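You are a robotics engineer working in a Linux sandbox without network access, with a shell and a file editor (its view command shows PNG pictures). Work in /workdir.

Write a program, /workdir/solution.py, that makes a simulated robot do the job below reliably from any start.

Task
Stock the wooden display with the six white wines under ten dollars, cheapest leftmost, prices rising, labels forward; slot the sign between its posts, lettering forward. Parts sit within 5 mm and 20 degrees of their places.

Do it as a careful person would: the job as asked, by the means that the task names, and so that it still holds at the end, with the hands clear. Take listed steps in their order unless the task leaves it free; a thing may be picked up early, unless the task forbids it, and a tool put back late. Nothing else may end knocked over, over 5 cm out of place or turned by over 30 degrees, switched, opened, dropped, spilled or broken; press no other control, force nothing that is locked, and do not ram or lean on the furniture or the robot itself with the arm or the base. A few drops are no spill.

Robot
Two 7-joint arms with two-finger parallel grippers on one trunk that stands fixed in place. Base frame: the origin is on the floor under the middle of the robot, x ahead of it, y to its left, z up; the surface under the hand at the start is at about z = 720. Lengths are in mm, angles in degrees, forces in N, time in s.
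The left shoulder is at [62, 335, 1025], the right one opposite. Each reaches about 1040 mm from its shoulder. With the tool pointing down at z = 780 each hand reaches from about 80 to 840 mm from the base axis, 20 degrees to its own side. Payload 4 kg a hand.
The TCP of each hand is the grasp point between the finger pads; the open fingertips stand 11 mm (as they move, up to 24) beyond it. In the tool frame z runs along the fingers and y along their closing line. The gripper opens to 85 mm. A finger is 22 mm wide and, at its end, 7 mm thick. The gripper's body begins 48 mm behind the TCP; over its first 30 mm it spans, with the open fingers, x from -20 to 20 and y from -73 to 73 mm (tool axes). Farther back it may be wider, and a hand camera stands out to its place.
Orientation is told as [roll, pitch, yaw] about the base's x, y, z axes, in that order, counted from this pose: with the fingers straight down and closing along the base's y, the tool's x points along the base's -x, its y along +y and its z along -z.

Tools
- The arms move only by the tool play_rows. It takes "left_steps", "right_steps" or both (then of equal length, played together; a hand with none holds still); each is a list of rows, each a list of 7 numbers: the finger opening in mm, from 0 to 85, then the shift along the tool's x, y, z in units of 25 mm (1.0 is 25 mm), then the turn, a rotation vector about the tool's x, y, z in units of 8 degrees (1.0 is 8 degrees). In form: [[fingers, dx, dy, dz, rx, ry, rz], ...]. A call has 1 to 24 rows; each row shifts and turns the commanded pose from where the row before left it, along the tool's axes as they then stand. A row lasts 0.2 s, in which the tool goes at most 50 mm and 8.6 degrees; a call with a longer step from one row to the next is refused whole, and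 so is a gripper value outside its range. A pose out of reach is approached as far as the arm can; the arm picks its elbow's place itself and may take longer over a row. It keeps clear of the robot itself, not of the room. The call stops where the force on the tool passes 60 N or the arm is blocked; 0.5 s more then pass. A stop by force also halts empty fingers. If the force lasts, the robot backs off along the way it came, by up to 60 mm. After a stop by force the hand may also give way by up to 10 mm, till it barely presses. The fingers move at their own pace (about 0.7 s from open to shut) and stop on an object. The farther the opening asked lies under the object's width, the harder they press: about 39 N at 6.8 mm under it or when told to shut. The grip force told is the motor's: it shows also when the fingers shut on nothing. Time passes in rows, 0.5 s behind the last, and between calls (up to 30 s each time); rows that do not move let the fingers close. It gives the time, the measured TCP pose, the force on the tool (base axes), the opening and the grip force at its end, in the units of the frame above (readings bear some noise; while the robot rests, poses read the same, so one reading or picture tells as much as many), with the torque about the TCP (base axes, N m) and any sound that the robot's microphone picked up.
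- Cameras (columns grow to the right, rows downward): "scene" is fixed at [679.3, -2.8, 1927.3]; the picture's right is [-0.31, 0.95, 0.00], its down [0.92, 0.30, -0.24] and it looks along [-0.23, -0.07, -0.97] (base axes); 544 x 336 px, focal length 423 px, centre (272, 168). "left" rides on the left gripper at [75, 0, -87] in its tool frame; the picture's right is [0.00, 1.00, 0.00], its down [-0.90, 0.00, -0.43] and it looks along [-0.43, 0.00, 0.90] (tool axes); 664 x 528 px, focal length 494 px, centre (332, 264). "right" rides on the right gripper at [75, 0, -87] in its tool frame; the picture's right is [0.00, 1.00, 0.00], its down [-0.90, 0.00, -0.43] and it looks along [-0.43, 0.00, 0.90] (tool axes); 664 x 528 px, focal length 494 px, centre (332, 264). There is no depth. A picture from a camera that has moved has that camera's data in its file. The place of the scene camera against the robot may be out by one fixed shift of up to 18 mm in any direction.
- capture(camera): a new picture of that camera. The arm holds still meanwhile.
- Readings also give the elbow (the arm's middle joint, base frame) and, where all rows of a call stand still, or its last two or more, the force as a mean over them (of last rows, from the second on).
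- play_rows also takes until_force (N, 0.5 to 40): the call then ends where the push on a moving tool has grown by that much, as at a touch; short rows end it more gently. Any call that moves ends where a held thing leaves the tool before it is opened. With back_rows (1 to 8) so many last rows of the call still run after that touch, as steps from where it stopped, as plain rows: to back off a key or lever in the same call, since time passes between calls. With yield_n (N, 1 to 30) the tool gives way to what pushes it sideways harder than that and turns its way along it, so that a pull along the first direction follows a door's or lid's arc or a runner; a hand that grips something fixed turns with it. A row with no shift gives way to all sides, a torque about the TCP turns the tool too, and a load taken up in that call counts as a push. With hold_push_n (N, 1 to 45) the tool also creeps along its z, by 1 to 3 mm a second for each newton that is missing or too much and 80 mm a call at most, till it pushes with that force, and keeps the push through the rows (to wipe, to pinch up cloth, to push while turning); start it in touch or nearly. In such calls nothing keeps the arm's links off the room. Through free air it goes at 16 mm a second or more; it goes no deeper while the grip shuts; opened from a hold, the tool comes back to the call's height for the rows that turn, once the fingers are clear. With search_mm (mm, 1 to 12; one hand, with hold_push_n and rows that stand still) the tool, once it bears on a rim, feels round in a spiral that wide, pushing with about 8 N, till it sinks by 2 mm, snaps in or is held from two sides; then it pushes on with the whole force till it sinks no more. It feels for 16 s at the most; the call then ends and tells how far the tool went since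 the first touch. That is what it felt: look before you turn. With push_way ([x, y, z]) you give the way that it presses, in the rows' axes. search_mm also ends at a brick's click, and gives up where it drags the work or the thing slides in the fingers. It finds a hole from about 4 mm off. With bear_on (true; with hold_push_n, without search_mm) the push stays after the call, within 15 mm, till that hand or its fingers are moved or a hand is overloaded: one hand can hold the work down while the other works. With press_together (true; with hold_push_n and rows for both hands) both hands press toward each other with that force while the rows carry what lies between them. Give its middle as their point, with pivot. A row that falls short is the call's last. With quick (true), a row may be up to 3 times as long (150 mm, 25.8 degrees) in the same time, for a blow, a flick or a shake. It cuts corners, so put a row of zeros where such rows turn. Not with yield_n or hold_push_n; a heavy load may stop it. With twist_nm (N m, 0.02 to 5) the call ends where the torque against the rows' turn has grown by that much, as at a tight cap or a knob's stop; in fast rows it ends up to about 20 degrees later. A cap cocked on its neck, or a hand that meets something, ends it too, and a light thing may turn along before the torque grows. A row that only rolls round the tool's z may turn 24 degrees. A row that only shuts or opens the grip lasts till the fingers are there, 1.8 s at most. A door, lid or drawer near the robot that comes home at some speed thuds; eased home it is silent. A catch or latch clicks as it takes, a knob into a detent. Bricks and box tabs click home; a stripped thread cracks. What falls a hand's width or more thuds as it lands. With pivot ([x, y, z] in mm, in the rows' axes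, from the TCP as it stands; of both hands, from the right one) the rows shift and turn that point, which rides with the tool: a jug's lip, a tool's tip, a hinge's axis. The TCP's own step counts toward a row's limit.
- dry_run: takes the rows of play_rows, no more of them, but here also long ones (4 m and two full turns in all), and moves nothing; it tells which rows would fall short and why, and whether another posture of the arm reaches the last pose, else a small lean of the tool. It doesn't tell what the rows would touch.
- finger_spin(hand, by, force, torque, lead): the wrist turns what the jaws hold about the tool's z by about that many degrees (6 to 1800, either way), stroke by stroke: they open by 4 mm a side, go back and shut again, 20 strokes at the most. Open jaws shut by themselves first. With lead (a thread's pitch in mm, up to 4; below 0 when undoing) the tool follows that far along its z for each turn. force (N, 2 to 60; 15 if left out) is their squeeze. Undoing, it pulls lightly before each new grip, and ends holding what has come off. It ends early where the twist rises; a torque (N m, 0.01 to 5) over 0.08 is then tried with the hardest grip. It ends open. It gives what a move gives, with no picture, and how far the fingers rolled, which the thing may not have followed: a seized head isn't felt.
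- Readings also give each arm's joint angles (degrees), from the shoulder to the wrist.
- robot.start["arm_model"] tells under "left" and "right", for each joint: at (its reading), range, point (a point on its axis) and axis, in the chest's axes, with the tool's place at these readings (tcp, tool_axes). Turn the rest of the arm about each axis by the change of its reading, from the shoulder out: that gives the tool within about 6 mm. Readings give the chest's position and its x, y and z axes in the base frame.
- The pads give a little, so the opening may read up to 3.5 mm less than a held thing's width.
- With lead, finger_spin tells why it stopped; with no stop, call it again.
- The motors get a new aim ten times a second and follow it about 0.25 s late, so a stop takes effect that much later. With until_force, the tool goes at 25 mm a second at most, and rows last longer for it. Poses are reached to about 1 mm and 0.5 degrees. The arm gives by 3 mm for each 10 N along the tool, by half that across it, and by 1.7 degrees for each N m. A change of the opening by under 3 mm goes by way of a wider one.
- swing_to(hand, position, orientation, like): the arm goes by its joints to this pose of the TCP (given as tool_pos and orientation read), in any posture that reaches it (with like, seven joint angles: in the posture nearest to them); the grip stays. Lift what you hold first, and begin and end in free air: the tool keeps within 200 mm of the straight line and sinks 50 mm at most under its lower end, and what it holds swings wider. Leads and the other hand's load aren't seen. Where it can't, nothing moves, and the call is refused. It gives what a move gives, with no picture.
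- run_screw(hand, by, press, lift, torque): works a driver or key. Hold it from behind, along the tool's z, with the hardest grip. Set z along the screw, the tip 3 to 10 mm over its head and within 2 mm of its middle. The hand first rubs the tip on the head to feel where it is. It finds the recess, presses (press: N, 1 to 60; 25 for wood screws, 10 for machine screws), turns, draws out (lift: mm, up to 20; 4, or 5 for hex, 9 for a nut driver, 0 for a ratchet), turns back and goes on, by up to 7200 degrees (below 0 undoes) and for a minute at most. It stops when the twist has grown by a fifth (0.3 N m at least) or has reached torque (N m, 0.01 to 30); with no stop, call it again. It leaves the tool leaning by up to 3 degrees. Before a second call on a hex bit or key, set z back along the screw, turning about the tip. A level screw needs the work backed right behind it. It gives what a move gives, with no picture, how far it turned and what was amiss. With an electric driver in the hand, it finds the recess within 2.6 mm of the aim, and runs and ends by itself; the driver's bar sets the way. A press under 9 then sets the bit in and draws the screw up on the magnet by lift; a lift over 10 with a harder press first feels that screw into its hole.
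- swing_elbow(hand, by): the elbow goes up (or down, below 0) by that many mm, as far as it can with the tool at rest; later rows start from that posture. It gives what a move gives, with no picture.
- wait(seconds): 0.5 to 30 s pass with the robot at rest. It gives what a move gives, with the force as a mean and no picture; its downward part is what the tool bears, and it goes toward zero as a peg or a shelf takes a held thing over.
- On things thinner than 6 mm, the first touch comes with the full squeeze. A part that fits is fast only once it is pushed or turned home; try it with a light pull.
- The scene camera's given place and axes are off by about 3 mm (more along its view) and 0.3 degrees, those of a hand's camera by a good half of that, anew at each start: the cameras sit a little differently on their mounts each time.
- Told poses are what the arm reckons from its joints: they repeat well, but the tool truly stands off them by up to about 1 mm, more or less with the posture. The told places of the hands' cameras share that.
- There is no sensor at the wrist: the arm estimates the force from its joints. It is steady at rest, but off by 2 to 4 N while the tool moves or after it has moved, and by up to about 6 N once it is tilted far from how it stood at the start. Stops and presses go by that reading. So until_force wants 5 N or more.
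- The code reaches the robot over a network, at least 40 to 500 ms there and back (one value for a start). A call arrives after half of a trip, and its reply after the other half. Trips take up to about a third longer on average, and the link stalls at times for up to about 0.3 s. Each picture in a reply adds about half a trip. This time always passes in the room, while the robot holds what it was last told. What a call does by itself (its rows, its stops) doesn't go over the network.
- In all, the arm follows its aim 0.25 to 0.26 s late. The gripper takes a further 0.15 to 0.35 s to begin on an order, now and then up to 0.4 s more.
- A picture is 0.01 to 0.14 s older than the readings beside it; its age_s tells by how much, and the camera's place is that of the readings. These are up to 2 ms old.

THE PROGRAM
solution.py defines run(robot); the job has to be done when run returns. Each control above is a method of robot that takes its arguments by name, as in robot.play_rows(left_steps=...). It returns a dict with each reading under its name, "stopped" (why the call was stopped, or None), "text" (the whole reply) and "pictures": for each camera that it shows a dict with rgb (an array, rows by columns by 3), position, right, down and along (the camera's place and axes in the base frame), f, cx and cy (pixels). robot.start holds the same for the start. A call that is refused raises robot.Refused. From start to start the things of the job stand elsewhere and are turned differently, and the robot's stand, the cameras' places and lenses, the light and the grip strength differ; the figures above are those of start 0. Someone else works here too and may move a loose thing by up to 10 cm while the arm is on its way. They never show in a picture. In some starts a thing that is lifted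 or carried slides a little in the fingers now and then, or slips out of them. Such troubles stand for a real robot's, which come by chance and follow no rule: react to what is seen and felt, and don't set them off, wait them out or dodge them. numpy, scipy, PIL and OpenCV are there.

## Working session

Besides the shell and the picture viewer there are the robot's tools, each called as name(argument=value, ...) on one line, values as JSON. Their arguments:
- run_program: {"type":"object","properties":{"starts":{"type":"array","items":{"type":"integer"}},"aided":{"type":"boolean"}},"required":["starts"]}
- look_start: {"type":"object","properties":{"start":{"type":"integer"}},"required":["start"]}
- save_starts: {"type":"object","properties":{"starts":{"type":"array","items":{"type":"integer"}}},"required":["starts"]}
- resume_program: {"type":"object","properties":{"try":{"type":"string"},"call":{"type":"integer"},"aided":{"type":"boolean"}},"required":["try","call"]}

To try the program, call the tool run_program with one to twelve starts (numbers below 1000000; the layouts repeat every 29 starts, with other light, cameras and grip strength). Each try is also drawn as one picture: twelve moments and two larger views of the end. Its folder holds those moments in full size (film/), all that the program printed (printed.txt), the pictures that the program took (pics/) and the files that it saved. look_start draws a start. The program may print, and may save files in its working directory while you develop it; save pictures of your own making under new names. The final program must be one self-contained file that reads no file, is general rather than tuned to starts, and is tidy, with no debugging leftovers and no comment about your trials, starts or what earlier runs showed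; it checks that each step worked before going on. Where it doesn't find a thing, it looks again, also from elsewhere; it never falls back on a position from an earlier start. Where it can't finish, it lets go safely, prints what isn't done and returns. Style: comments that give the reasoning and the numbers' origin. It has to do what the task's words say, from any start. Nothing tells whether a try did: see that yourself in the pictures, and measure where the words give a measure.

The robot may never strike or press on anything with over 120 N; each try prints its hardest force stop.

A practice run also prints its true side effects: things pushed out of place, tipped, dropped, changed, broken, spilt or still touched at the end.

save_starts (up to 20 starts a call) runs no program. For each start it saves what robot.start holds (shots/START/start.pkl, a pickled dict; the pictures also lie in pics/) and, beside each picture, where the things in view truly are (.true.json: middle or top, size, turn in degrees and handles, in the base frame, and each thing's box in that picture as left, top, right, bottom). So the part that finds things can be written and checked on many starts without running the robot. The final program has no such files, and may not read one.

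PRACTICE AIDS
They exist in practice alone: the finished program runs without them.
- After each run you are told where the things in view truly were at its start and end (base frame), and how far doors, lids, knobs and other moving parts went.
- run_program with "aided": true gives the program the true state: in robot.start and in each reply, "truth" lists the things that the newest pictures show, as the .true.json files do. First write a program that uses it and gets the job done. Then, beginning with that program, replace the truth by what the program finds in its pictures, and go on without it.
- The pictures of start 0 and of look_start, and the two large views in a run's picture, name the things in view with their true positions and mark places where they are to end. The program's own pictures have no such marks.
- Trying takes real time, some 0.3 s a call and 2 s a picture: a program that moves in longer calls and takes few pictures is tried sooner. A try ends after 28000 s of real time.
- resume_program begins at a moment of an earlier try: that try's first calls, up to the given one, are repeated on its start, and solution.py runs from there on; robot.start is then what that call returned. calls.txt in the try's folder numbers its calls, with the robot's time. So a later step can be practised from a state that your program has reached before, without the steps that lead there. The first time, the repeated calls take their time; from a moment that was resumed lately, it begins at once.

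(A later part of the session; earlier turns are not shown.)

```bash
cd /workdir && cat src/00_doc.py src/10_model.py src/20_arm.py
```

```text
"""Stocks the wooden display with the six white wines under ten dollars and slots its sign."""
import itertools
from dataclasses import dataclass, field

import cv2
import numpy as np
from scipy import ndimage, optimize, sparse
from scipy.sparse.csgraph import dijkstra
from scipy.spatial import Delaunay
from scipy.spatial.transform import Rotation

# ---------------------------------------------------------------------------------------------
# The things of the job. Sizes (mm) are measured on the things themselves; places never are.
# ---------------------------------------------------------------------------------------------

TABLE_Z = 720.0
BOTTLE_HEIGHT, BODY_RADIUS, SHOULDER_HEIGHT = 296.0, 37.5, 215.0
BOTTLE_WEIGHT = 12.7                    # N
TAG_REACH = 53.0                        # the tag's lower corners, from the bottle's axis
POCKET_COUNT, POCKET_PITCH, POCKET_RADIUS = 6, 90.0, 40.0
RIM_Z, POCKET_FLOOR_Z = 760.0, 738.0
DISPLAY_BOX = (-60.0, 100.0, 288.0)     # front, back and half length, from the pockets' middle
POST_BACK, POST_SIDE, POST_TOP_Z, SLOT_FLOOR_Z = 75.0, 170.0, 1100.0, 1045.0
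WALL_SIDE = 612.0                       # the table ends at a wall, this far left of the display
SIGN_LENGTH, SIGN_HEIGHT, SIGN_THICKNESS, SIGN_STAND_Z = 340.0, 95.0, 6.0, 726.0

UP = np.array([0.0, 0.0, 1.0])
SIDES = ("left", "right")


class Trouble(Exception):
    """A step could not be done; the message says which."""


def norm(vectors):
    return np.linalg.norm(vectors, axis=-1)


def unit(vectors):
    return vectors / np.maximum(norm(vectors), 1e-9)[..., None]


def wrap(degrees):
    return (degrees + 180.0) % 360.0 - 180.0


def level(degrees):
    """Horizontal unit vector(s) with that bearing."""
    angle = np.radians(degrees)
    return np.stack([np.cos(angle), np.sin(angle), np.zeros_like(angle)], -1)


def bearing(vectors):
    return np.degrees(np.arctan2(vectors[..., 1], vectors[..., 0]))


@dataclass(eq=False)
class Bottle:
    foot: np.ndarray                    # middle of its underside
    facing: float = None                # bearing of its label, and of the tag that hangs over it
    white: bool = None
    price: int = None                   # cents
    tag_tried: bool = False             # since it last moved
    found_at: tuple = None              # foot and facing, if it was moved only to read its tag
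    failed_grips: list = field(default_factory=list)    # (arm, pose) that could not be reached

    @property
    def top(self):
        return self.foot + BOTTLE_HEIGHT * UP

    @property
    def in_pocket(self):
        return self.foot[2] > (TABLE_Z + POCKET_FLOOR_Z) / 2

    def cylinders(self):
        """Body, neck and tag as (x, y, radius, top); a tag not yet found may hang on any side."""
        x, y, z = self.foot
        neck = [(x, y, 17, z + BOTTLE_HEIGHT)]
        if self.facing is None:
            return neck + [(x, y, TAG_REACH, z + SHOULDER_HEIGHT)]
        tag = [(*half[:2], 11, z + SHOULDER_HEIGHT) for half in tag_middles(self.foot, self.facing)]
        return neck + [(x, y, BODY_RADIUS, z + SHOULDER_HEIGHT)] + tag

    def __str__(self):
        price = "" if self.price is None else " for $%.2f" % (self.price / 100)
        return "the bottle%s at (%.0f, %.0f)" % (price, *self.foot[:2])


@dataclass
class Frame:
    """Place of the display or the sign: the first axis runs to its back, the second to its left."""
    origin: np.ndarray
    yaw: float

    def at(self, back, left, height=0.0):
        back, left, height = (np.asarray(a, float)[..., None] for a in (back, left, height))
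        return self.origin + back * level(self.yaw) + left * level(self.yaw + 90) + height * UP

    @property
    def axes(self):
        return np.array([level(self.yaw), level(self.yaw + 90), UP]).T

    def local(self, points):
        offsets = points - self.origin
        return offsets @ level(self.yaw), offsets @ level(self.yaw + 90)


def pocket_left(index):
    """How far left of the display's middle a pocket lies; 0 is the leftmost, seen from the front."""
    return ((POCKET_COUNT - 1) / 2 - index) * POCKET_PITCH


# ---------------------------------------------------------------------------------------------
# Arm and hand. A pose is (x, y, z, heading, tilt, bank): the fingers lean from straight down
# toward the heading by the tilt, with the camera on their upper side, and the bank rolls all that
# about the heading. With no bank the fingers close along a level line, as an upright neck wants.
# ---------------------------------------------------------------------------------------------

UPPER_ARM, FOREARM, HAND = 420.8, 314.3, 309.5      # link lengths, from the robot's arm model
ARM_WEIGHTS = np.array([19.6, 19.6, 9.8])           # N: such an arm, lumped at elbow, wrist, hand
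SHOULDER_TORQUE = 34.9                  # N m; with these weights the shoulder stalls at 35.4
CAMERA_IN_TOOL = np.array([75.0, 0.0, -87.0])
CAMERA_SQUINT = 25.6                    # degrees between the camera's view and the fingers
FINGERS_DOWN = np.diag([-1.0, 1.0, -1.0])           # tool axes at the orientation [0, 0, 0]
OPEN, NECK_OPENING, NECK_WIDTH = 85.0, 62.0, 30.0   # 62 leaves 16 mm on each side of a neck


def make_pose(position, heading, tilt, bank=0.0):
    position = np.asarray(position, float)
    return np.stack(np.broadcast_arrays(*np.moveaxis(position, -1, 0), heading, tilt, bank), -1)


def tool_axes(poses):
    """The tool's x, y and z as the columns of a matrix, for each pose."""
    tilt, bank = np.radians(poses[..., 4:5]), np.radians(poses[..., 5:6])
    ahead, left = level(poses[..., 3]), level(poses[..., 3] + 90)
    up = UP * np.cos(bank) - left * np.sin(bank)
    x = ahead * np.cos(tilt) + up * np.sin(tilt)
    z = ahead * np.sin(tilt) - up * np.cos(tilt)
    return np.stack([x, np.cross(z, x), z], -1)


def pose_from_axes(position, axes):
    closing, along = axes[..., 1], axes[..., 2]
    ahead = level(bearing(closing) + 90)
    tilt = turn_between(np.cross(ahead, closing), along, closing)
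    return make_pose(position, bearing(ahead), tilt, -np.degrees(np.arcsin(closing[..., 2])))


def shifted(poses, by):
    return poses + np.concatenate([by, np.zeros_like(by)], -1)


def backed_off(poses, distance):
    return shifted(poses, -distance * tool_axes(poses)[..., 2])


def camera_pose(eye, heading, slant):
    """Pose with the camera at eye, looking toward the heading, slant degrees off straight down."""
    pose = make_pose(eye, heading, slant + CAMERA_SQUINT)
    return shifted(pose, -tool_axes(pose) @ CAMERA_IN_TOOL)


def densify(waypoints, step, turn):
    """Poses along the waypoints, at most step mm and turn degrees apart, with both ends."""
    waypoints = np.asarray(waypoints, float)
    moves = np.diff(waypoints, axis=0)
    lengths = np.maximum(norm(moves[:, :3]) / step, norm(moves[:, 3:]) / turn)
    along = np.concatenate([[0.0], np.cumsum(lengths + 1e-6)])
    wanted = np.linspace(0.0, along[-1], int(np.ceil(along[-1])) + 1)
    return np.stack([np.interp(wanted, along, column) for column in waypoints.T], -1)


def turn_between(start, end, axis):
    return np.degrees(np.arctan2(np.sum(np.cross(start, end) * axis, -1), np.sum(start * end, -1)))


def posture(shoulder, poses, load=0.0):
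    """Elbow, wrist and ease of the arm with its elbow up, which is the posture that it is kept in.

    The ease is the room, in degrees, to the nearest limit. The limits lie 4 to 15 degrees inside
    the joints' ranges, and keep off the straight arm, the straight wrist and the spot over the
    shoulder, where joints would have to spin. Spare torque counts 4 degrees for each N m.
    """
    axes = tool_axes(poses)
    wrist = poses[..., :3] - HAND * axes[..., 2]
    span = wrist - shoulder
    distance, outward = norm(span), norm(span[..., :2])
    cosine = (UPPER_ARM ** 2 + distance ** 2 - FOREARM ** 2) / (2 * UPPER_ARM * distance)
    rise = (np.arctan2(span[..., 2], outward) + np.arccos(np.clip(cosine, -1, 1)))[..., None]
    upper = level(bearing(span)) * np.cos(rise) + UP * np.sin(rise)
    elbow = shoulder + UPPER_ARM * upper
    fore = unit(wrist - elbow)
    hinge = unit(np.cross(fore, axes[..., 2]))
    elbow_bend = np.degrees(np.arccos(np.clip(np.sum(upper * fore, -1), -1, 1)))
    wrist_bend = turn_between(fore, axes[..., 2], hinge)
    forearm_roll = turn_between(level(bearing(span) + 90), hinge, fore)
    hand_roll = turn_between(hinge, -axes[..., 1], axes[..., 2])
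    weights = zip((elbow, wrist, poses[..., :3]), ARM_WEIGHTS + [0, 0, load])
    torque = sum(weight * np.sum((place - shoulder) * level(bearing(span)), -1) / 1000
                 for place, weight in weights)
    ease = np.min([elbow_bend - 14, 138 - elbow_bend, wrist_bend - 10, 113 - wrist_bend,
                   125 - abs(forearm_roll), 160 - abs(hand_roll), 100 - abs(bearing(span)),
                   (outward - 110) / 3, 4 * (SHOULDER_TORQUE - torque)], 0)
    return elbow, wrist, ease


def hand_balls(opening):
    """Balls (x, y, z, radius in the tool frame) that cover fingers, body, camera and wrist."""
    half = opening / 2
    pairs = [(0, half + 5, 14, 13), (0, half + 8, -6, 14), (0, half + 18, -28, 18),
             (0, 36 + half / 2, -48, 19), (0, 36 + half / 2, -70, 19), (0, 16, -68, 22),
             (58, 24, -146, 24)]
    middle = [(0, 0, -115, 42), (0, 0, -160, 44), (0, 0, -205, 44), (0, 0, -255, 50),
              (0, 0, -HAND, 56), (81, 0, -97, 24), (-42, 0, -89, 19), (-42, 0, -110, 19)]
    return np.array(pairs + [(x, -y, z, r) for x, y, z, r in pairs] + middle, float)


def arm_balls(shoulder, poses, opening, load=0.0):
    """Centres (pose, ball, 3) and radii of the balls that cover hand and forearm; and the ease.

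    The balls grow toward the elbow, which strays by up to 70 mm between two corrections.
    """
    elbow, wrist, ease = posture(shoulder, poses, load)
    balls = hand_balls(opening)
    hand = poses[..., None, :3] + balls[:, :3] @ np.swapaxes(tool_axes(poses), -1, -2)
    shares = np.array([0.25, 0.5, 0.75, 1.0])[:, None]
    fore = wrist[..., None, :] + shares * (elbow - wrist)[..., None, :]
    return np.concatenate([hand, fore], -2), np.r_[balls[:, 3], 55, 70, 90, 125], ease


def tag_middles(feet, facing):
    """The two halves of a tag, seen from above: 44 mm out from the axis, 11 mm to each side."""
    return np.stack([feet + 44 * level(facing) + side * level(facing + 90) for side in (-11, 11)], -2)


class Obstacles:
    """What hand and load must miss: upright cylinders (x, y, radius, top), the wall, balls."""

    def __init__(self, cylinders, wall, balls=None):
        self.cylinders = np.reshape(cylinders, (-1, 4))
        self.wall, self.balls = wall, balls

    def room(self, centres, radii):
        """The least clearance of each set of balls."""
        lowest = (centres[..., 2] - radii).min(initial=1e4)
        x, y, radius, top = self.cylinders[self.cylinders[:, 3] > lowest - 60].T
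        aside = np.hypot(centres[..., 0:1] - x, centres[..., 1:2] - y) - radius
        above = centres[..., 2:3] - top
        gap = np.where(above > 0, np.hypot(np.maximum(aside, 0), above), aside)
        gap = np.minimum(gap.min(-1, initial=1e3), self.wall - centres[..., 1])
        gap = np.minimum(gap, centres[..., 2] - TABLE_Z)
        if self.balls is not None:
            apart = norm(centres[..., None, :] - self.balls[0]) - self.balls[1]
            gap = np.minimum(gap, apart.min(-1))
        return (gap - radii).min(-1)

    def room_beside(self, points, radius):
        """Clearance, seen from above, of discs at these points from all that is taller."""
        x, y, own_radius, top = self.cylinders.T
        aside = np.hypot(points[..., 0:1] - x, points[..., 1:2] - y) - own_radius
        aside = np.where(top + 10 > points[..., 2:3], aside, 1e3)
        return np.minimum(aside.min(-1, initial=1e3), self.wall - points[..., 1]) - radius


class World:
    """What is known of the table."""

    def __init__(self):
        self.bottles, self.display, self.sign = [], None, None
        self.table = None               # hull of the places where things were seen to stand
        self.in_doubt = True            # then anything may stand anywhere, up to the posts' tops

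    @property
    def middle(self):
        return 0.0 if self.display is None else self.display.origin[1]

    @property
    def wall(self):
        """Its y. Until the display is found, as near as leaves room for the robot's trunk."""
        return 520.0 if self.display is None else self.middle + WALL_SIDE

    def pocket(self, index):
        return self.display.at(0, pocket_left(index), POCKET_FLOOR_Z)

    def off_display(self, points):
        """Distance from the display's outline, seen from above; 0 over it."""
        back, left = self.display.local(points)
        front_edge, back_edge, half = DISPLAY_BOX
        return np.hypot(back - np.clip(back, front_edge, back_edge), np.maximum(abs(left) - half, 0))

    def off_sign(self, points):
        back, left = self.sign.local(points)
        return np.hypot(back, np.maximum(abs(left) - SIGN_LENGTH / 2, 0))

    def over_table(self, points):
        return self.table.find_simplex(points[..., :2]) >= 0

    def note_table(self):
        """The table is convex, so it lies under the hull of all that stands on it."""
        front_edge, back_edge, half = DISPLAY_BOX
        corners = self.display.at([front_edge, back_edge] * 2, [half, half, -half, -half])
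        self.table = Delaunay(np.array([b.foot for b in self.bottles] + list(corners))[:, :2])

    def obstacles(self, without=None, more=(), balls=None):
        cylinders = [*more] + [part for bottle in self.bottles if bottle is not without
                               for part in bottle.cylinders()]
        if self.in_doubt:
            cylinders.append((0, 0, 5000, POST_TOP_Z))
        if self.sign is not None and self.sign is not without:
            top = self.sign.origin[2] + SIGN_HEIGHT
            ends = SIGN_LENGTH / 2 - 5
            cylinders += [(*p[:2], 9, top) for p in self.sign.at(0, np.linspace(-ends, ends, 16))]
        if self.display is not None:
            cylinders += [(*p[:2], 18, POST_TOP_Z)
                          for p in self.display.at(POST_BACK, [POST_SIDE, -POST_SIDE])]
        return Obstacles(cylinders, self.wall, balls)



# ---------------------------------------------------------------------------------------------
# Moving an arm
# ---------------------------------------------------------------------------------------------

ROWS_PER_CALL = 24
FREE_PACE, CARRY_PACE = (45.0, 8.0), (20.0, 6.0)    # mm and degrees a row
LIFT_PACE, FINE_PACE = (10.0, 3.0), (5.0, 1.5)
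APPROACH = 75.0                         # along the fingers; their tips then clear a cap by 18 mm
TOUCH = 7.0                             # N; the force reading wanders by up to 4 N in motion
MAST = (-60, 0, 55, 3000)               # x, y, radius and top of the pole on the robot's trunk
ELBOW_UP = [0, -10, 0, 90, 0, 70, 0]    # joint angles with all four roll joints mid-range
ELBOW_RADIUS = 60.0


def play(ways, **options):
    """One call that takes each arm through its poses. Returns why it stopped early, or None."""
    steps = {arm.side + "_steps": arm.rows(poses).tolist() for arm, poses in ways.items()}
    reply = next(iter(ways)).robot.play_rows(**steps, **options)
    for arm in ways:
        arm.reply = reply
    if not reply["stopped"] and any(norm((arm.pose - ways[arm][-1])[:3]) > 8 for arm in ways):
        return "the hand fell short of its aim"
    return reply["stopped"]


class Arm:
    """One arm: turns poses into rows, keeps its elbow up and finds free ways."""

    def __init__(self, robot, side, world):
        self.robot, self.side, self.world = robot, side, world
        self.outward = 1 if side == "left" else -1
        self.shoulder = (np.array(robot.start["chest position"])
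                         + robot.start["arm_model"][side]["point"][1])
        self.other = None
        self.opening = OPEN
        self.reply = robot.start

    def reading(self, name):
        return np.array(self.reply["%s_%s" % (self.side, name)], float)

    @property
    def pose(self):
        """As measured. Every call starts from it, so that errors don't add up."""
        turn = Rotation.from_euler("xyz", self.reading("orientation"), degrees=True)
        return pose_from_axes(self.reading("tool_pos"), turn.as_matrix() @ FINGERS_DOWN)

    def home(self):
        """Well over the bottles and posts, clear of the wall and of the other arm's work."""
        return make_pose([450.0, 0.8 * self.world.middle + self.outward * 400.0, 1250.0], 0.0, 25.0)

    def obstacles(self, without=None, other_at=None):
        """All that stands in this arm's way: the things, the robot's fixed parts, the other arm.

        The robot keeps its own distance from itself, so its parts count 25 mm thicker.
        """
        other_at = self.other.pose if other_at is None else other_at
        centres, radii, _ = arm_balls(self.other.shoulder, other_at, OPEN)
        fixed = [MAST, (*self.shoulder[:2], 72, 1200), (*self.other.shoulder[:2], 90, 1500)]
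        return self.world.obstacles(without, fixed, (centres, radii + 25))

    def margins(self, poses, obstacles, opening, load=0.0):
        """Clearance (mm) and ease (degrees) at each pose."""
        centres, radii, ease = arm_balls(self.shoulder, poses, opening, load)
        room = np.full(ease.shape, -9.0)
        room[ease > -9] = obstacles.room(centres[ease > -9], radii)
        return room, ease

    def rows(self, poses):
        """The rows from the measured pose through these poses."""
        poses = np.vstack([self.pose, poses])
        axes = tool_axes(poses)
        shifts = np.einsum("nij,ni->nj", axes[:-1], np.diff(poses[:, :3], axis=0))
        turns = Rotation.from_matrix(np.swapaxes(axes[:-1], 1, 2) @ axes[1:]).as_rotvec(True)
        return np.column_stack([np.full(len(shifts), self.opening), shifts / 25, turns / 8])

    def rows_in_one_call(self, poses):
        """The arm lets its elbow wander sideways, by up to half of the wrist's travel. So a call
        goes no farther than leaves the elbow off the wall, nor farther than 250 mm."""
        wrists = posture(self.shoulder, np.vstack([self.pose, poses]))[1]
        travel = np.cumsum(norm(np.diff(wrists, axis=0)))
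        elbow_room = self.world.wall - ELBOW_RADIUS - self.reading("elbow")[1]
        return np.clip(np.searchsorted(travel, min(1.3 * elbow_room, 250)), 1, ROWS_PER_CALL)

    def raise_strayed_elbow(self):
        strayed = norm(self.reading("elbow") - posture(self.shoulder, self.pose)[0]) > 70
        if strayed:
            self.reply = self.robot.swing_elbow(hand=self.side, by=150)
        return strayed

    def follow(self, waypoints, pace, **options):
        """Goes along the waypoints. Returns why it stopped early, or None."""
        waypoints = np.array(waypoints, float)
        while len(waypoints):
            waypoints[:, 3] += 360 * round((self.pose[3] - waypoints[0, 3]) / 360)
            poses = densify(np.vstack([self.pose, waypoints]), *pace)[1:]
            count = self.rows_in_one_call(poses)
            stopped = play({self: poses[:count]}, **options)
            if stopped:
                return stopped
            waypoints = poses[count:]
            if pace in (FREE_PACE, CARRY_PACE) and self.raise_strayed_elbow():
                if not len(waypoints):          # the swing leaves the tool a little off
                    return play({self: poses[-1:]})
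        return None

    def set_fingers(self, opening):
        self.opening = opening
        play({self: [self.pose, self.pose]})

    def rest(self):
        """Lets a load that has shifted settle, for a steady reading of force and fingers."""
        self.reply = self.robot.wait(seconds=1.5)

    def let_go(self, opening):
        self.set_fingers(opening)
        self.follow([backed_off(self.pose, APPROACH)], CARRY_PACE)

    def rise(self):
        """Straight up to where a swing, which may sink by 50 mm, passes over everything."""
        self.follow([shifted(self.pose, max(1230 - self.pose[2], 0) * UP)], FREE_PACE)

    def swing_home(self):
        """From high up, by the joints, into the posture that posture() describes."""
        pose = self.home()
        orientation = Rotation.from_matrix(tool_axes(pose) @ FINGERS_DOWN).as_euler("xyz", True)
        try:
            self.reply = self.robot.swing_to(hand=self.side, position=pose[:3].tolist(),
                                             orientation=orientation.tolist(), like=ELBOW_UP)
        except self.robot.Refused:
            return False
        return not self.reply["stopped"]

    def way_to(self, goal, opening):
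        """Waypoints to the goal, or None: straight, else by one or two points in the air."""
        obstacles, start = self.obstacles(), self.pose
        ends = np.array([start, goal])
        end_room, end_ease = self.margins(ends, obstacles, opening)

        def is_free(way):
            poses = densify(way, 12.0, 4.0)
            if posture(self.shoulder, poses)[2].min() < min(end_ease.min(), 0) - 1:
                return False
            # Near an end the hand may be as close to things as it is there; farther on, 25 mm off.
            from_ends = norm(poses[:, None, :3] - ends[:, :3])
            needed = np.minimum((np.maximum(end_room, -5) - 3 + 0.1 * from_ends).min(1), 25)
            return (self.margins(poses, obstacles, opening)[0] >= needed).all()

        ways, chance = [], np.random.default_rng(0)
        for turn in (wrap(goal[3] - start[3]) + np.array([0, 360, -360])):
            if abs(turn) > 330:
                continue
            end = np.r_[goal[:3], start[3] + turn, goal[4:]]
            ways.append([start, end])
            for count in range(150):
                rise = [0, 0, chance.uniform(0, 250), 0, 0, 0]
                scatter = np.array([1, 1, 0.5, 0.3, 0.2, 0]) * count * chance.normal(size=(2, 6))
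                ways.append([start, start + rise + scatter[0] / 2, end + rise + scatter[1] / 2, end])
                ways.append([start, (start + end) / 2 + rise + scatter[0], end])
        ways.sort(key=lambda way: norm(np.diff(way, axis=0) * [1, 1, 1, 3, 3, 3]).sum())
        return next((way for way in ways if is_free(way)), None)

    def travel(self, goal, opening):
        way = self.way_to(goal, max(opening, self.opening))
        if way is None:
            return False
        self.opening = opening
        stopped = self.follow(way, FREE_PACE)
        if stopped:
            raise Trouble("the %s arm didn't get through: %s" % (self.side, stopped))
        return True

    @property
    def wound(self):
        """While the upper arm stands upright, joints 1 and 3 wind up against each other."""
        return abs(self.reading("joint angles")[2]) > 60

    def park(self):
        there = norm(self.pose[:3] - self.home()[:3]) < 10 or self.travel(self.home(), self.opening)
        if not there:
            self.rise()
        if (self.wound or not there) and not self.swing_home() and not there:
            raise Trouble("the %s arm finds no way out" % self.side)

    def go(self, goal, opening=OPEN):
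        """Takes the empty hand to the goal. False if no free way is found."""
        if self.wound:
            self.park()
        return self.travel(goal, opening)
```

```bash
cd /workdir && cat src/50_sign.py src/80_job.py
```

```text
# ---------------------------------------------------------------------------------------------
# Planning the sign's move. Its place is the middle of its lower edge and three turns in degrees:
# about the upright, about its length (the lean) and in its own plane (the pitch).
# ---------------------------------------------------------------------------------------------

SIGN_GRIP = SIGN_HEIGHT - 12.0          # the pads lie on the board, the tilted palm just over it
SLOT_DEPTH = POST_TOP_Z - SLOT_FLOOR_Z
SLOT_END = 171.0                        # from the display's middle; the board has 1 mm of play
ENTRY_OUT = SLOT_END - 6.5              # the middle of the slot's opening, which is 13 mm long
ENTRY_PITCH, ENTRY_DEPTH = 2.7, 8.0     # one corner is that deep while the other is as far above


def sign_place(middle, axes):
    return np.r_[middle, Rotation.from_matrix(axes).as_euler("ZYX", degrees=True)]


def sign_axes(places):
    """Its back, its left and its up as the columns of a matrix, for each place."""
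    return Rotation.from_euler("ZYX", places[..., 3:], degrees=True).as_matrix()


@dataclass
class SignGrip:
    """A hand on the sign: the tool's pose while the sign has that place."""
    arm: Arm
    pose: np.ndarray
    place: np.ndarray

    def poses_at(self, places):
        turns = sign_axes(places) @ sign_axes(self.place).T
        positions = places[..., :3] + turns @ (self.pose - self.place)[:3]
        return pose_from_axes(positions, turns @ tool_axes(self.pose))

    def tilted(self, by):
        return SignGrip(self.arm, self.pose + [0, 0, 0, 0, by, 0], self.place)


@dataclass
class SignWay:
    """The sign's way from its stand into the slots, with its right corner first.

    The posts are high and far, at the end of the arms' reach. It helps to lean the sign toward
    the robot there, and more so to take steeper grips on the way.
    """
    stand: Frame
    display: Frame
    lean: float
    retilt: float

    def place(self, backs, out, depth, pitch):
        """With the right and the left lower corner that far behind the slots' line, the right one
        that far out and that deep under the posts' tops, and the left end raised by the pitch.
        In the slots the lean may take 1.2 of the 2 mm of play, half of that on each side."""
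        slant = min(np.radians(self.lean), 1.2 / max(depth, 1))
        corner = self.display.at(POST_BACK + backs[0] + slant * max(depth, 0) / 2, -out)
        yaw = self.display.yaw + np.degrees((backs[0] - backs[1]) / SIGN_LENGTH)
        place = np.r_[corner[:2], POST_TOP_Z - depth, yaw, -np.degrees(slant), pitch]
        return shifted(place, SIGN_LENGTH / 2 * sign_axes(place)[:, 1])

    def over_stand(self, height, back=0.0):
        return sign_place(self.stand.at(back, 0, height), self.stand.axes)

    @property
    def lifted(self):
        return self.over_stand(130)

    @property
    def before_caps(self):
        """45 mm higher than the caps in the display, and 90 mm in front of them."""
        depth = POST_TOP_Z - (POCKET_FLOOR_Z + BOTTLE_HEIGHT + 45)
        return self.place([-POST_BACK - 90] * 2, SIGN_LENGTH / 2, depth, 0)

    def over_posts(self, back=0.0):
        return self.place([back, back], ENTRY_OUT, -ENTRY_DEPTH, ENTRY_PITCH)

    @property
    def before_posts(self):
        return self.over_posts(-45)

    def down(self, backs=(0, 0), out=SIGN_LENGTH / 2):
        """From just inside both slots to a little under their floors."""
        depths = np.geomspace(ENTRY_DEPTH, SLOT_DEPTH + 3, 6)
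        return np.array([self.place(backs, out, depth, 0) for depth in depths])


def sign_grips(arm, way):
    """(worth, grip) of the free grips of the top edge.

    Up to 120 mm from the middle, the pads of one hand can bear the sign alone. The fingers must
    lie in its plane. They are tilted along it, away from the arm's side: the more so, the lower
    the wrist stays at the posts, and the more it is twisted at the stand.
    """
    first = densify([way.over_stand(0), way.lifted, way.before_caps], 25, 5)
    second = densify([way.before_caps, way.before_posts, way.over_posts()], 25, 5)
    second = np.vstack([second, way.down()])
    obstacles, found = arm.obstacles(way.stand, arm.other.home()), []
    for out, tilt in itertools.product(np.arange(-40, 121, 20), np.arange(0.0, 46.0, 3.0)):
        point = way.stand.at(0, arm.outward * out, SIGN_GRIP)
        grip = SignGrip(arm, make_pose(point, way.stand.yaw - 90 * arm.outward, tilt), first[0])
        poses = np.vstack([backed_off(grip.pose, APPROACH), grip.poses_at(first),
                           grip.tilted(way.retilt).poses_at(second)])
        room, ease = arm.margins(poses, obstacles, OPEN)
        if room.min() > 8:
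            found.append((min(ease.min(), 8) + min(room.min(), 30) / 5 - tilt / 50, grip))
    return found


def sign_plans(world, arms):
    """(way, grips) for both hands, the best first. The worse of the two grips counts the most. A
    lean costs play in the slots, and a change of grips leaves the sign to one hand for a while."""
    found = []
    for lean, retilt in ((0, 0), (3, 0), (6, 0), (9, 0), (0, 21), (6, 21)):
        way = SignWay(world.sign, world.display, lean, retilt)
        lefts, rights = (sign_grips(arm, way) for arm in arms)
        right_poses = np.array([right.pose for _, right in rights])
        for left_worth, left in lefts if rights else []:
            rooms = arms[1].margins(right_poses, arms[1].obstacles(world.sign, left.pose), OPEN)[0]
            for right_worth, right in itertools.compress(rights, rooms > 8):
                worse, better = sorted([left_worth, right_worth])
                found.append((worse + better / 4 - 0.7 * lean - retilt / 2, way, [left, right]))
    return [plan[1:] for plan in sorted(found, key=lambda plan: -plan[0])]


# ---------------------------------------------------------------------------------------------
# The job
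# ---------------------------------------------------------------------------------------------

PRICE_LIMIT = 1000                      # cents
FACING_TOLERANCE = 12.0                 # the task allows 20 degrees, a reading may be 8 off


class Job:
    """Each step does the next thing that the table, as last seen, still needs."""

    def __init__(self, robot):
        self.world = World()
        self.arms = [Arm(robot, side, self.world) for side in SIDES]
        self.arms[0].other, self.arms[1].other = self.arms[::-1]
        self.eyes = Eyes(robot, self.world, self.arms)
        self.unfolded, self.needs_survey, self.unchecked_moves = False, True, False
        self.sign_slotted, self.sign_seen_home = False, None

    @property
    def unread(self):
        return [bottle for bottle in self.world.bottles if bottle.white and bottle.price is None]

    @property
    def wines(self):
        """Those that belong in the display, the cheapest first."""
        cheap = [bottle for bottle in self.world.bottles
                 if bottle.price is not None and bottle.price < PRICE_LIMIT]
        return sorted(cheap, key=lambda bottle: bottle.price)

    def goals(self):
        """Foot and facing for each bottle that isn't yet where it belongs."""
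        wines, world = self.wines, self.world
        all_known = len(wines) == POCKET_COUNT
        goals = {bottle: bottle.found_at for bottle in world.bottles
                 if bottle.found_at and bottle not in wines and (all_known or bottle.price is not None)}
        if all_known:
            goals.update({bottle: (world.pocket(index), world.display.yaw + 180)
                          for index, bottle in enumerate(wines)})
        return {bottle: (foot, facing) for bottle, (foot, facing) in goals.items()
                if norm(bottle.foot - foot) > 10 or abs(wrap(bottle.facing - facing)) > FACING_TOLERANCE}

    def unfold(self):
        """Takes both arms high up and into their usual posture. One may be in the other's way."""
        for arm in self.arms:
            arm.rise()
        waiting = [arm for arm in self.arms if not arm.swing_home()]
        if not all([arm.swing_home() for arm in waiting]):
            raise Trouble("the arms don't get into their working posture")
        self.unfolded = True

    def read_tags(self):
        views = {bottle: tag_views(self.world, self.arms, bottle, bottle.foot, bottle.facing)
                 for bottle in self.unread if not bottle.tag_tried}
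        by_arm_and_heading = {bottle: (found[0][1].side, found[0][2][3])
                              for bottle, found in views.items() if found}
        for bottle in sorted(by_arm_and_heading, key=by_arm_and_heading.get):
            self.eyes.read_tag(bottle, views[bottle])

    def movers(self, bottles):
        """Planners for these bottles: with the usual margins, then with the least that will do."""
        for margins in ((5.0, 0.0), (2.0, -2.0)):
            yield [Mover(self.world, self.arms, bottle, *margins) for bottle in bottles]

    def move_toward(self, goals):
        """The easiest direct move, else one by way of a rest spot. Bottles behind the display go
        first: their lanes lead through pockets, which are still empty then."""
        def rank(option):
            bottle, move = option
            return move.cost - 600 * (self.world.display.local(bottle.foot)[0] > 60)

        for movers in self.movers(goals):
            options = [(mover.bottle, mover.plan_from_here(*goals[mover.bottle])) for mover in movers]
            options = [option for option in options if option[1] is not None]
            if options:
                return min(options, key=rank)
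            for mover in movers:
                move = mover.plan_by_rest_spot(*goals[mover.bottle])
                if move is not None:
                    return mover.bottle, move
        raise Trouble("no grip is free for " + " or ".join(map(str, goals)))

    def move_to_show_tag(self):
        for movers in self.movers(self.unread):
            for mover in movers:
                move = mover.plan_to_show_tag()
                if move is not None:
                    bottle = mover.bottle
                    bottle.found_at = bottle.found_at or (bottle.foot, bottle.facing)
                    return bottle, move
        raise Trouble("%d of the %d wines are found" % (len(self.wines), POCKET_COUNT))

    def slot_sign(self):
        world = self.world
        for way, grips in sign_plans(world, self.arms)[:40:8]:
            for arm in self.arms:
                arm.park()
            if SignHandler(self.eyes, way, grips).run():
                world.sign = Frame(world.display.at(POST_BACK, 0, SLOT_FLOOR_Z), world.display.yaw)
                self.sign_slotted = True
                return
        raise Trouble("no grips are free for the sign")

    def step(self):
        if not self.unfolded:
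            self.unfold()
        if self.sign_slotted:
            self.sign_seen_home = self.eyes.see_slotted_sign()
            return
        if self.needs_survey:
            self.eyes.survey()
            self.needs_survey = self.unchecked_moves = False
        self.read_tags()
        if len(self.wines) > POCKET_COUNT:
            self.world.bottles = []
            raise Trouble("more wines seem to fit than there are pockets")
        goals = self.goals()
        if goals or len(self.wines) < POCKET_COUNT:
            bottle, move = self.move_toward(goals) if goals else self.move_to_show_tag()
            self.unchecked_moves = True
            BottleHandler(self.eyes, bottle, move).run()
        elif self.unchecked_moves:      # once the sign is up, the bottles are hard to get at
            self.needs_survey = True
        else:
            self.slot_sign()

    def clear_hands(self):
        for arm in self.arms:
            try:
                arm.park()
            except Trouble as trouble:
                print("Trouble: %s." % trouble)

    def report(self):
        undone = ["%s isn't in its place" % bottle for bottle in self.goals()]
        if len(self.wines) != POCKET_COUNT:
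            undone.append("%d of the %d wines are known" % (len(self.wines), POCKET_COUNT))
        if not self.sign_seen_home:
            undone.append("the sign isn't %s" % ("seen to sit home" if self.sign_slotted else "slotted"))
        for what in undone:
            print("Not done: %s." % what)
        if not undone:
            prices = ", ".join("$%.2f" % (bottle.price / 100) for bottle in self.wines)
            print("Done: from the left %s, and the sign is up." % prices)


def run(robot):
    job, troubles = Job(robot), 0
    for _ in range(40):                 # a job without troubles takes about ten steps
        try:
            job.step()
        except (Trouble, robot.Refused) as trouble:
            print("Trouble: %s." % trouble)
            job.needs_survey, troubles = True, troubles + 1
        if job.sign_seen_home is not None or troubles > 8:
            break
    job.clear_hands()
    job.report()
```

```bash
cd /workdir && cat src/60_eyes.py src/70_carry.py
```

```text
# ---------------------------------------------------------------------------------------------
# Looking
# ---------------------------------------------------------------------------------------------

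@dataclass
class Overview:
    """A picture of the fixed camera, with the balls that cover the arms in it."""
    picture: Picture
    centres: np.ndarray
    radii: np.ndarray

    def shows(self, point):
        sight = unit(self.picture.eye - point)
        past_arms = (norm(np.cross(self.centres - point, sight)) - self.radii).min()
        return past_arms > 40 and self.picture.shows(point, 15)

    def patch(self, point):
        """The fine pattern round the point, which the arms' soft shadows hardly change."""
        span = np.linspace(-32, 32, 17)
        tones = self.picture.tones(point + span[:, None] * level(0.0) + span[:, None, None] * level(90.0))
        return unit((tones - cv2.GaussianBlur(tones, None, 4)).ravel())


class Eyes:
    """Finds the things, and notices when they are no longer where they were."""

    def __init__(self, robot, world, arms):
        self.robot, self.world, self.arms = robot, world, arms
        self.mounts = {camera: np.zeros(6) for camera in (*SIDES, "scene")}
        self.calibrated = False
        self.overviews, self.moved_before = [], {}
        self.chance = np.random.default_rng(0)

    def picture(self, camera, opening):
        data = self.robot.capture(camera=camera)["pictures"][camera]
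        return Picture(data, self.mounts[camera], opening)

    def take_overview(self):
        centres, radii = [], []
        for arm in self.arms:
            balls = arm_balls(arm.shoulder, arm.pose, OPEN)
            centres += [*balls[0], arm.reading("elbow"), (arm.reading("elbow") + arm.shoulder) / 2]
            radii += [*balls[1], ELBOW_RADIUS, 110]
        self.overviews.append(Overview(self.picture("scene", np.inf), np.array(centres), np.array(radii)))

    def note_own_move(self, bottle):
        self.moved_before[bottle] = len(self.overviews)

    def check_unmoved(self):
        """Compares each neck and each end of the sign with the last overview that showed it.

        A patch matches its earlier self by over 0.65, and one 20 mm or more away by under 0.45.
        """
        self.take_overview()
        *earlier, now = self.overviews
        marks = [(bottle, bottle.foot + 275 * UP, self.moved_before.get(bottle, 0))
                 for bottle in self.world.bottles]
        marks += [("the sign", end, 0) for end in self.world.sign.at(0, [-160, 160], SIGN_HEIGHT)]
        for thing, point, since in marks:
            before = [overview for overview in earlier[since:] if overview.shows(point)]
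            if before and now.shows(point) and now.patch(point) @ before[-1].patch(point) < 0.55:
                raise Trouble("%s seems to have been moved" % thing)

    def look_round(self, scatter):
        """Pictures from the SURVEY's views. The right arm begins: no wall is on its side."""
        pictures, pockets, found = [], [], None
        for arm in self.arms[::-1]:
            for x, outward, z, heading, slant in SURVEY:
                eye = [x, self.world.middle + arm.outward * outward, z]
                eye += self.chance.uniform(-scatter, scatter, 3)
                if arm.go(camera_pose(eye, arm.outward * heading, slant)):
                    pictures.append(self.picture(arm.side, OPEN))
                    if not self.calibrated:
                        rims = circle_sights(pictures[-1], RIM_Z, POCKET_RINGS)
                        pockets += [sight for sight in rims if sight.clean]
                        found = find_display(pockets)
                        self.world.display = found and found[0]
            arm.park()
        if self.world.display is None:
            raise Trouble("the display is not to be seen")
        sights = [sight for picture in pictures for sight in cap_sights(picture, self.world)]
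        caps = find_caps(pictures, sights)
        if not self.calibrated:
            calibrate([self.mounts[side] for side in SIDES], *found, caps)
            self.calibrated = True
        bottles = [Bottle(middle_of(cap) - BOTTLE_HEIGHT * UP, find_facing(cap)[0], is_white(cap))
                   for cap in caps]
        return bottles, find_sign(pictures, self.world.display)

    def survey(self):
        """Finds everything anew. Every survey after the first looks from slightly other places."""
        world = self.world
        for arm in self.arms:
            arm.park()
        world.in_doubt, scatter = True, 25 if self.overviews else 0
        for _ in range(2):
            self.overviews, self.moved_before = [], {}
            self.take_overview()
            (bottles, sign), scatter = self.look_round(scatter), 25
            if len(bottles) >= max(len(world.bottles), POCKET_COUNT) and sign is not None:
                break
        if sign is None:
            raise Trouble("the sign is not to be seen upright in its stand")
        for k, new in enumerate(bottles):
            for old in world.bottles:
                if norm(old.foot[:2] - new.foot[:2]) < 30:      # too near to be another bottle
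                    old.foot, old.facing, bottles[k] = new.foot, new.facing, old
                    old.white = old.white or new.white
        world.bottles, world.sign, world.in_doubt = bottles, sign, False
        world.note_table()

    def look_closely(self, arm, bottle):
        """Corrects the bottle's place from just over it. Returns the shift and the turn."""
        picture = self.picture(arm.side, arm.opening)
        sights = [sight for sight in circle_sights(picture, bottle.top[2], CAP_RINGS)
                  if sight.score > 0.55 and norm(sight.foot - bottle.foot) < 25]
        if not sights:
            raise Trouble("%s is not there" % bottle)
        shift = sights[0].foot - bottle.foot
        facing, lead = find_facing(sights[:1])
        turn = wrap(facing - bottle.facing) if lead > 0.15 else 0.0
        # What was known and what is seen now are each good to 2 mm: small differences are split.
        bottle.foot = bottle.foot + (shift / 2 if norm(shift) < 4 else shift)
        bottle.facing += turn
        return norm(shift), abs(turn)

    def check_sign_from_above(self):
        """With both hands just over it, where they hide it from the fixed camera."""
        pictures = [self.picture(arm.side, OPEN) for arm in self.arms]
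        seen, known = find_sign(pictures, self.world.display), self.world.sign
        ends = [-SIGN_LENGTH / 2, SIGN_LENGTH / 2]
        if seen is None or norm(seen.at(0, ends) - known.at(0, ends)).max() > 5:
            raise Trouble("the sign seems to have been moved")

    def see_slotted_sign(self):
        """Whether the sign sits home with its lettering forward; from up to three places."""
        sign, tried = self.world.sign, []
        for _, arm, pose in slot_views(self.world, self.arms):
            if len(tried) < 3 and all(norm(pose[:3] - other[:3]) > 60 for other in tried):
                tried.append(pose)
                arm.other.park()
                found = arm.go(pose) and find_lettering(self.picture(arm.side, OPEN), sign)
                if found and norm(found[0] - sign.origin) < 5 and abs(found[1]) < 2:
                    return True
        return False

    def read_tag(self, bottle, views):
        """Tries up to four views, 60 mm or more apart, until the price is beyond doubt."""
        tried = []
        for _, arm, pose in views:
            if len(tried) < 4 and all(norm(pose[:3] - other[:3]) > 60 for other in tried):
                tried.append(pose)
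                arm.other.park()
                self.check_unmoved()
                if arm.go(pose):
                    picture = self.picture(arm.side, OPEN)
                    price, sureness = read_price(picture, bottle.foot, bottle.facing)
                    if sureness > 0.3:  # right readings reach over 0.7, wrong ones under 0.1
                        bottle.price = price
                        return
        bottle.tag_tried = True


# ---------------------------------------------------------------------------------------------
# Handling a bottle
# ---------------------------------------------------------------------------------------------

class BottleHandler:
    """Carries out one Move. The bottle may slide down in the fingers, so its sink is tracked."""

    LEG = 10                            # waypoints, about 100 mm, between two looks at the hold

    def __init__(self, eyes, bottle, move):
        self.eyes, self.world, self.bottle, self.move = eyes, eyes.world, bottle, move
        self.arm = move.arm
        self.sink, self.reached = 0.0, 0
        self.foot_in_tool = self.empty_force = None

    @property
    def foot(self):
        return self.arm.pose[:3] + tool_axes(self.arm.pose) @ self.foot_in_tool - self.sink * UP

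    @property
    def gripped(self):
        return abs(self.arm.reading("finger_gap") - NECK_WIDTH) < 7

    @property
    def hanging(self):
        return self.empty_force[2] - self.arm.reading("ft_force")[2] > BOTTLE_WEIGHT / 2

    def come_over(self):
        """Brings the open hand to the bottle. False if the move has to be planned anew."""
        self.arm.other.park()
        self.eyes.check_unmoved()
        if not self.arm.go(backed_off(self.move.grip, APPROACH), NECK_OPENING):
            self.bottle.failed_grips.append((self.arm, self.move.grip))
            return False
        shift, turn = self.eyes.look_closely(self.arm, self.bottle)
        self.eyes.check_unmoved()
        return shift < 4 and turn < 8

    def take(self):
        arm = self.arm
        grip = np.r_[self.bottle.foot + GRIP_HEIGHT * UP, self.move.grip[3:]]
        if arm.follow([grip], CARRY_PACE, until_force=TOUCH):
            self.bottle.failed_grips.append((arm, grip))
            raise Trouble("the hand touched something on its way to %s" % self.bottle)
        arm.set_fingers(0)
        if not self.gripped:
            raise Trouble("the fingers missed %s" % self.bottle)
        self.foot_in_tool = (self.bottle.foot - arm.pose[:3]) @ tool_axes(arm.pose)
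        self.foot_in_tool[1] = 0        # the fingers have centred it
        self.empty_force = arm.reading("ft_force")

    def look_at_sink(self):
        pose = self.arm.pose
        top = pose[:3] + (BOTTLE_HEIGHT - GRIP_HEIGHT) * UP
        self.sink = max(find_sink(self.eyes.picture(self.arm.side, 40), top, pose[3]) + 1, 0)

    def hold_at(self, height):
        """Makes sure that the bottle hangs in the hand, with its foot at that height.

        One that has slipped down onto the table is safe there, and is left for a fresh grip.
        One that has landed on the display may stand on an edge, so it is lifted again.
        """
        if not self.hanging:
            self.arm.rest()
        if not self.gripped or (not self.hanging and self.world.off_display(self.foot) > BODY_RADIUS):
            raise Trouble("%s slipped in the fingers" % self.bottle)
        self.look_at_sink()
        if height - self.foot[2] > 4 or not self.hanging:
            self.arm.follow([shifted(self.arm.pose, max(height - self.foot[2], 8) * UP)], LIFT_PACE)
        if not self.hanging:
            raise Trouble("%s doesn't come up" % self.bottle)

    def carry_to(self, last):
        """Along the planned way, forth or back, to that waypoint. A touch stops the arm, and so
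        does the loss of the weight, before the hand can drag a slipped bottle over."""
        way, false_stops = self.move.carry, 0
        while True:
            self.hold_at(way[self.reached, 2] - GRIP_HEIGHT)
            if self.reached == last:
                return
            leg = np.arange(self.reached, last + np.sign(last - self.reached), np.sign(last - self.reached))
            leg = leg[:self.LEG + 1]
            before = self.arm.reading("ft_force")
            stopped = self.arm.follow(shifted(way[leg[1:]], self.sink * UP), CARRY_PACE, until_force=TOUCH)
            misses = norm(way[leg, :2] - self.arm.pose[:2]) + abs(wrap(way[leg, 3] - self.arm.pose[3]))
            self.reached = leg[np.argmin(misses)] if stopped else leg[-1]
            if stopped and self.hanging:
                self.arm.rest()
                false_stops += 1
                if false_stops > 8 or norm((self.arm.reading("ft_force") - before)[:2]) > TOUCH:
                    raise Trouble("%s met something on its way" % self.bottle)

    def hops(self):
        """Places to try, the likeliest first: a pocket takes the bottle from up to 3 mm off, and
        a bottle that has slid may also have swung, which the pads allow only along the heading."""
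        rows, columns = np.mgrid[-6:7, -6:7].reshape(2, -1)
        along, across = 4.0 * columns + 2.0 * (rows % 2), 3.5 * rows
        order = np.argsort(np.hypot(along / (2 + 0.6 * self.sink), across / 2), kind="stable")
        order = np.r_[order[:7], order[:25]]
        heading = self.arm.pose[3]
        return along[order, None] * level(heading) + across[order, None] * level(heading + 90)

    def lower(self, depth):
        self.arm.follow([shifted(self.arm.pose, -depth * UP)], FINE_PACE, until_force=TOUCH)

    def stand_at(self, goal):
        """Lowers the bottle till it touches. Over a pocket, a touch 22 mm too soon is its rim."""
        for hop in self.hops():
            self.arm.follow([shifted(self.arm.pose, (goal + hop - self.foot) * [1, 1, 0])], FINE_PACE)
            self.lower(self.foot[2] - goal[2] + 18)
            if self.foot[2] > goal[2] + 13:
                self.look_at_sink()
            if self.foot[2] < goal[2] + 13 and self.gripped:
                return
            self.arm.follow([shifted(self.arm.pose, 8 * UP)], LIFT_PACE)
            self.hold_at(RIM_Z + 8)
        raise Trouble("%s doesn't go into its place" % self.bottle)

    def deliver(self):
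        """Lifts, carries and stands the bottle; if that fails, stands it where it came from."""
        start = self.bottle.foot
        try:
            lift = self.move.carry[0, 2] - self.arm.pose[2]
            self.arm.follow([shifted(self.arm.pose, lift * UP)], LIFT_PACE)
            self.carry_to(len(self.move.carry) - 1)
            self.stand_at(self.move.goal)
            self.bottle.foot, self.bottle.facing = self.move.goal, self.move.facing
        except Trouble:
            try:
                if self.gripped and self.hanging:
                    self.carry_to(0)
                    self.stand_at(start)
            finally:
                if self.gripped and self.hanging:
                    self.lower(80)
                self.bottle.foot = np.r_[self.foot[:2], start[2]]
            raise

    def run(self):
        if not self.come_over():
            return
        try:
            self.take()
            self.deliver()
        finally:
            self.arm.let_go(NECK_OPENING)
            self.eyes.note_own_move(self.bottle)
        self.bottle.tag_tried = False
        self.eyes.look_closely(self.arm, self.bottle)
```

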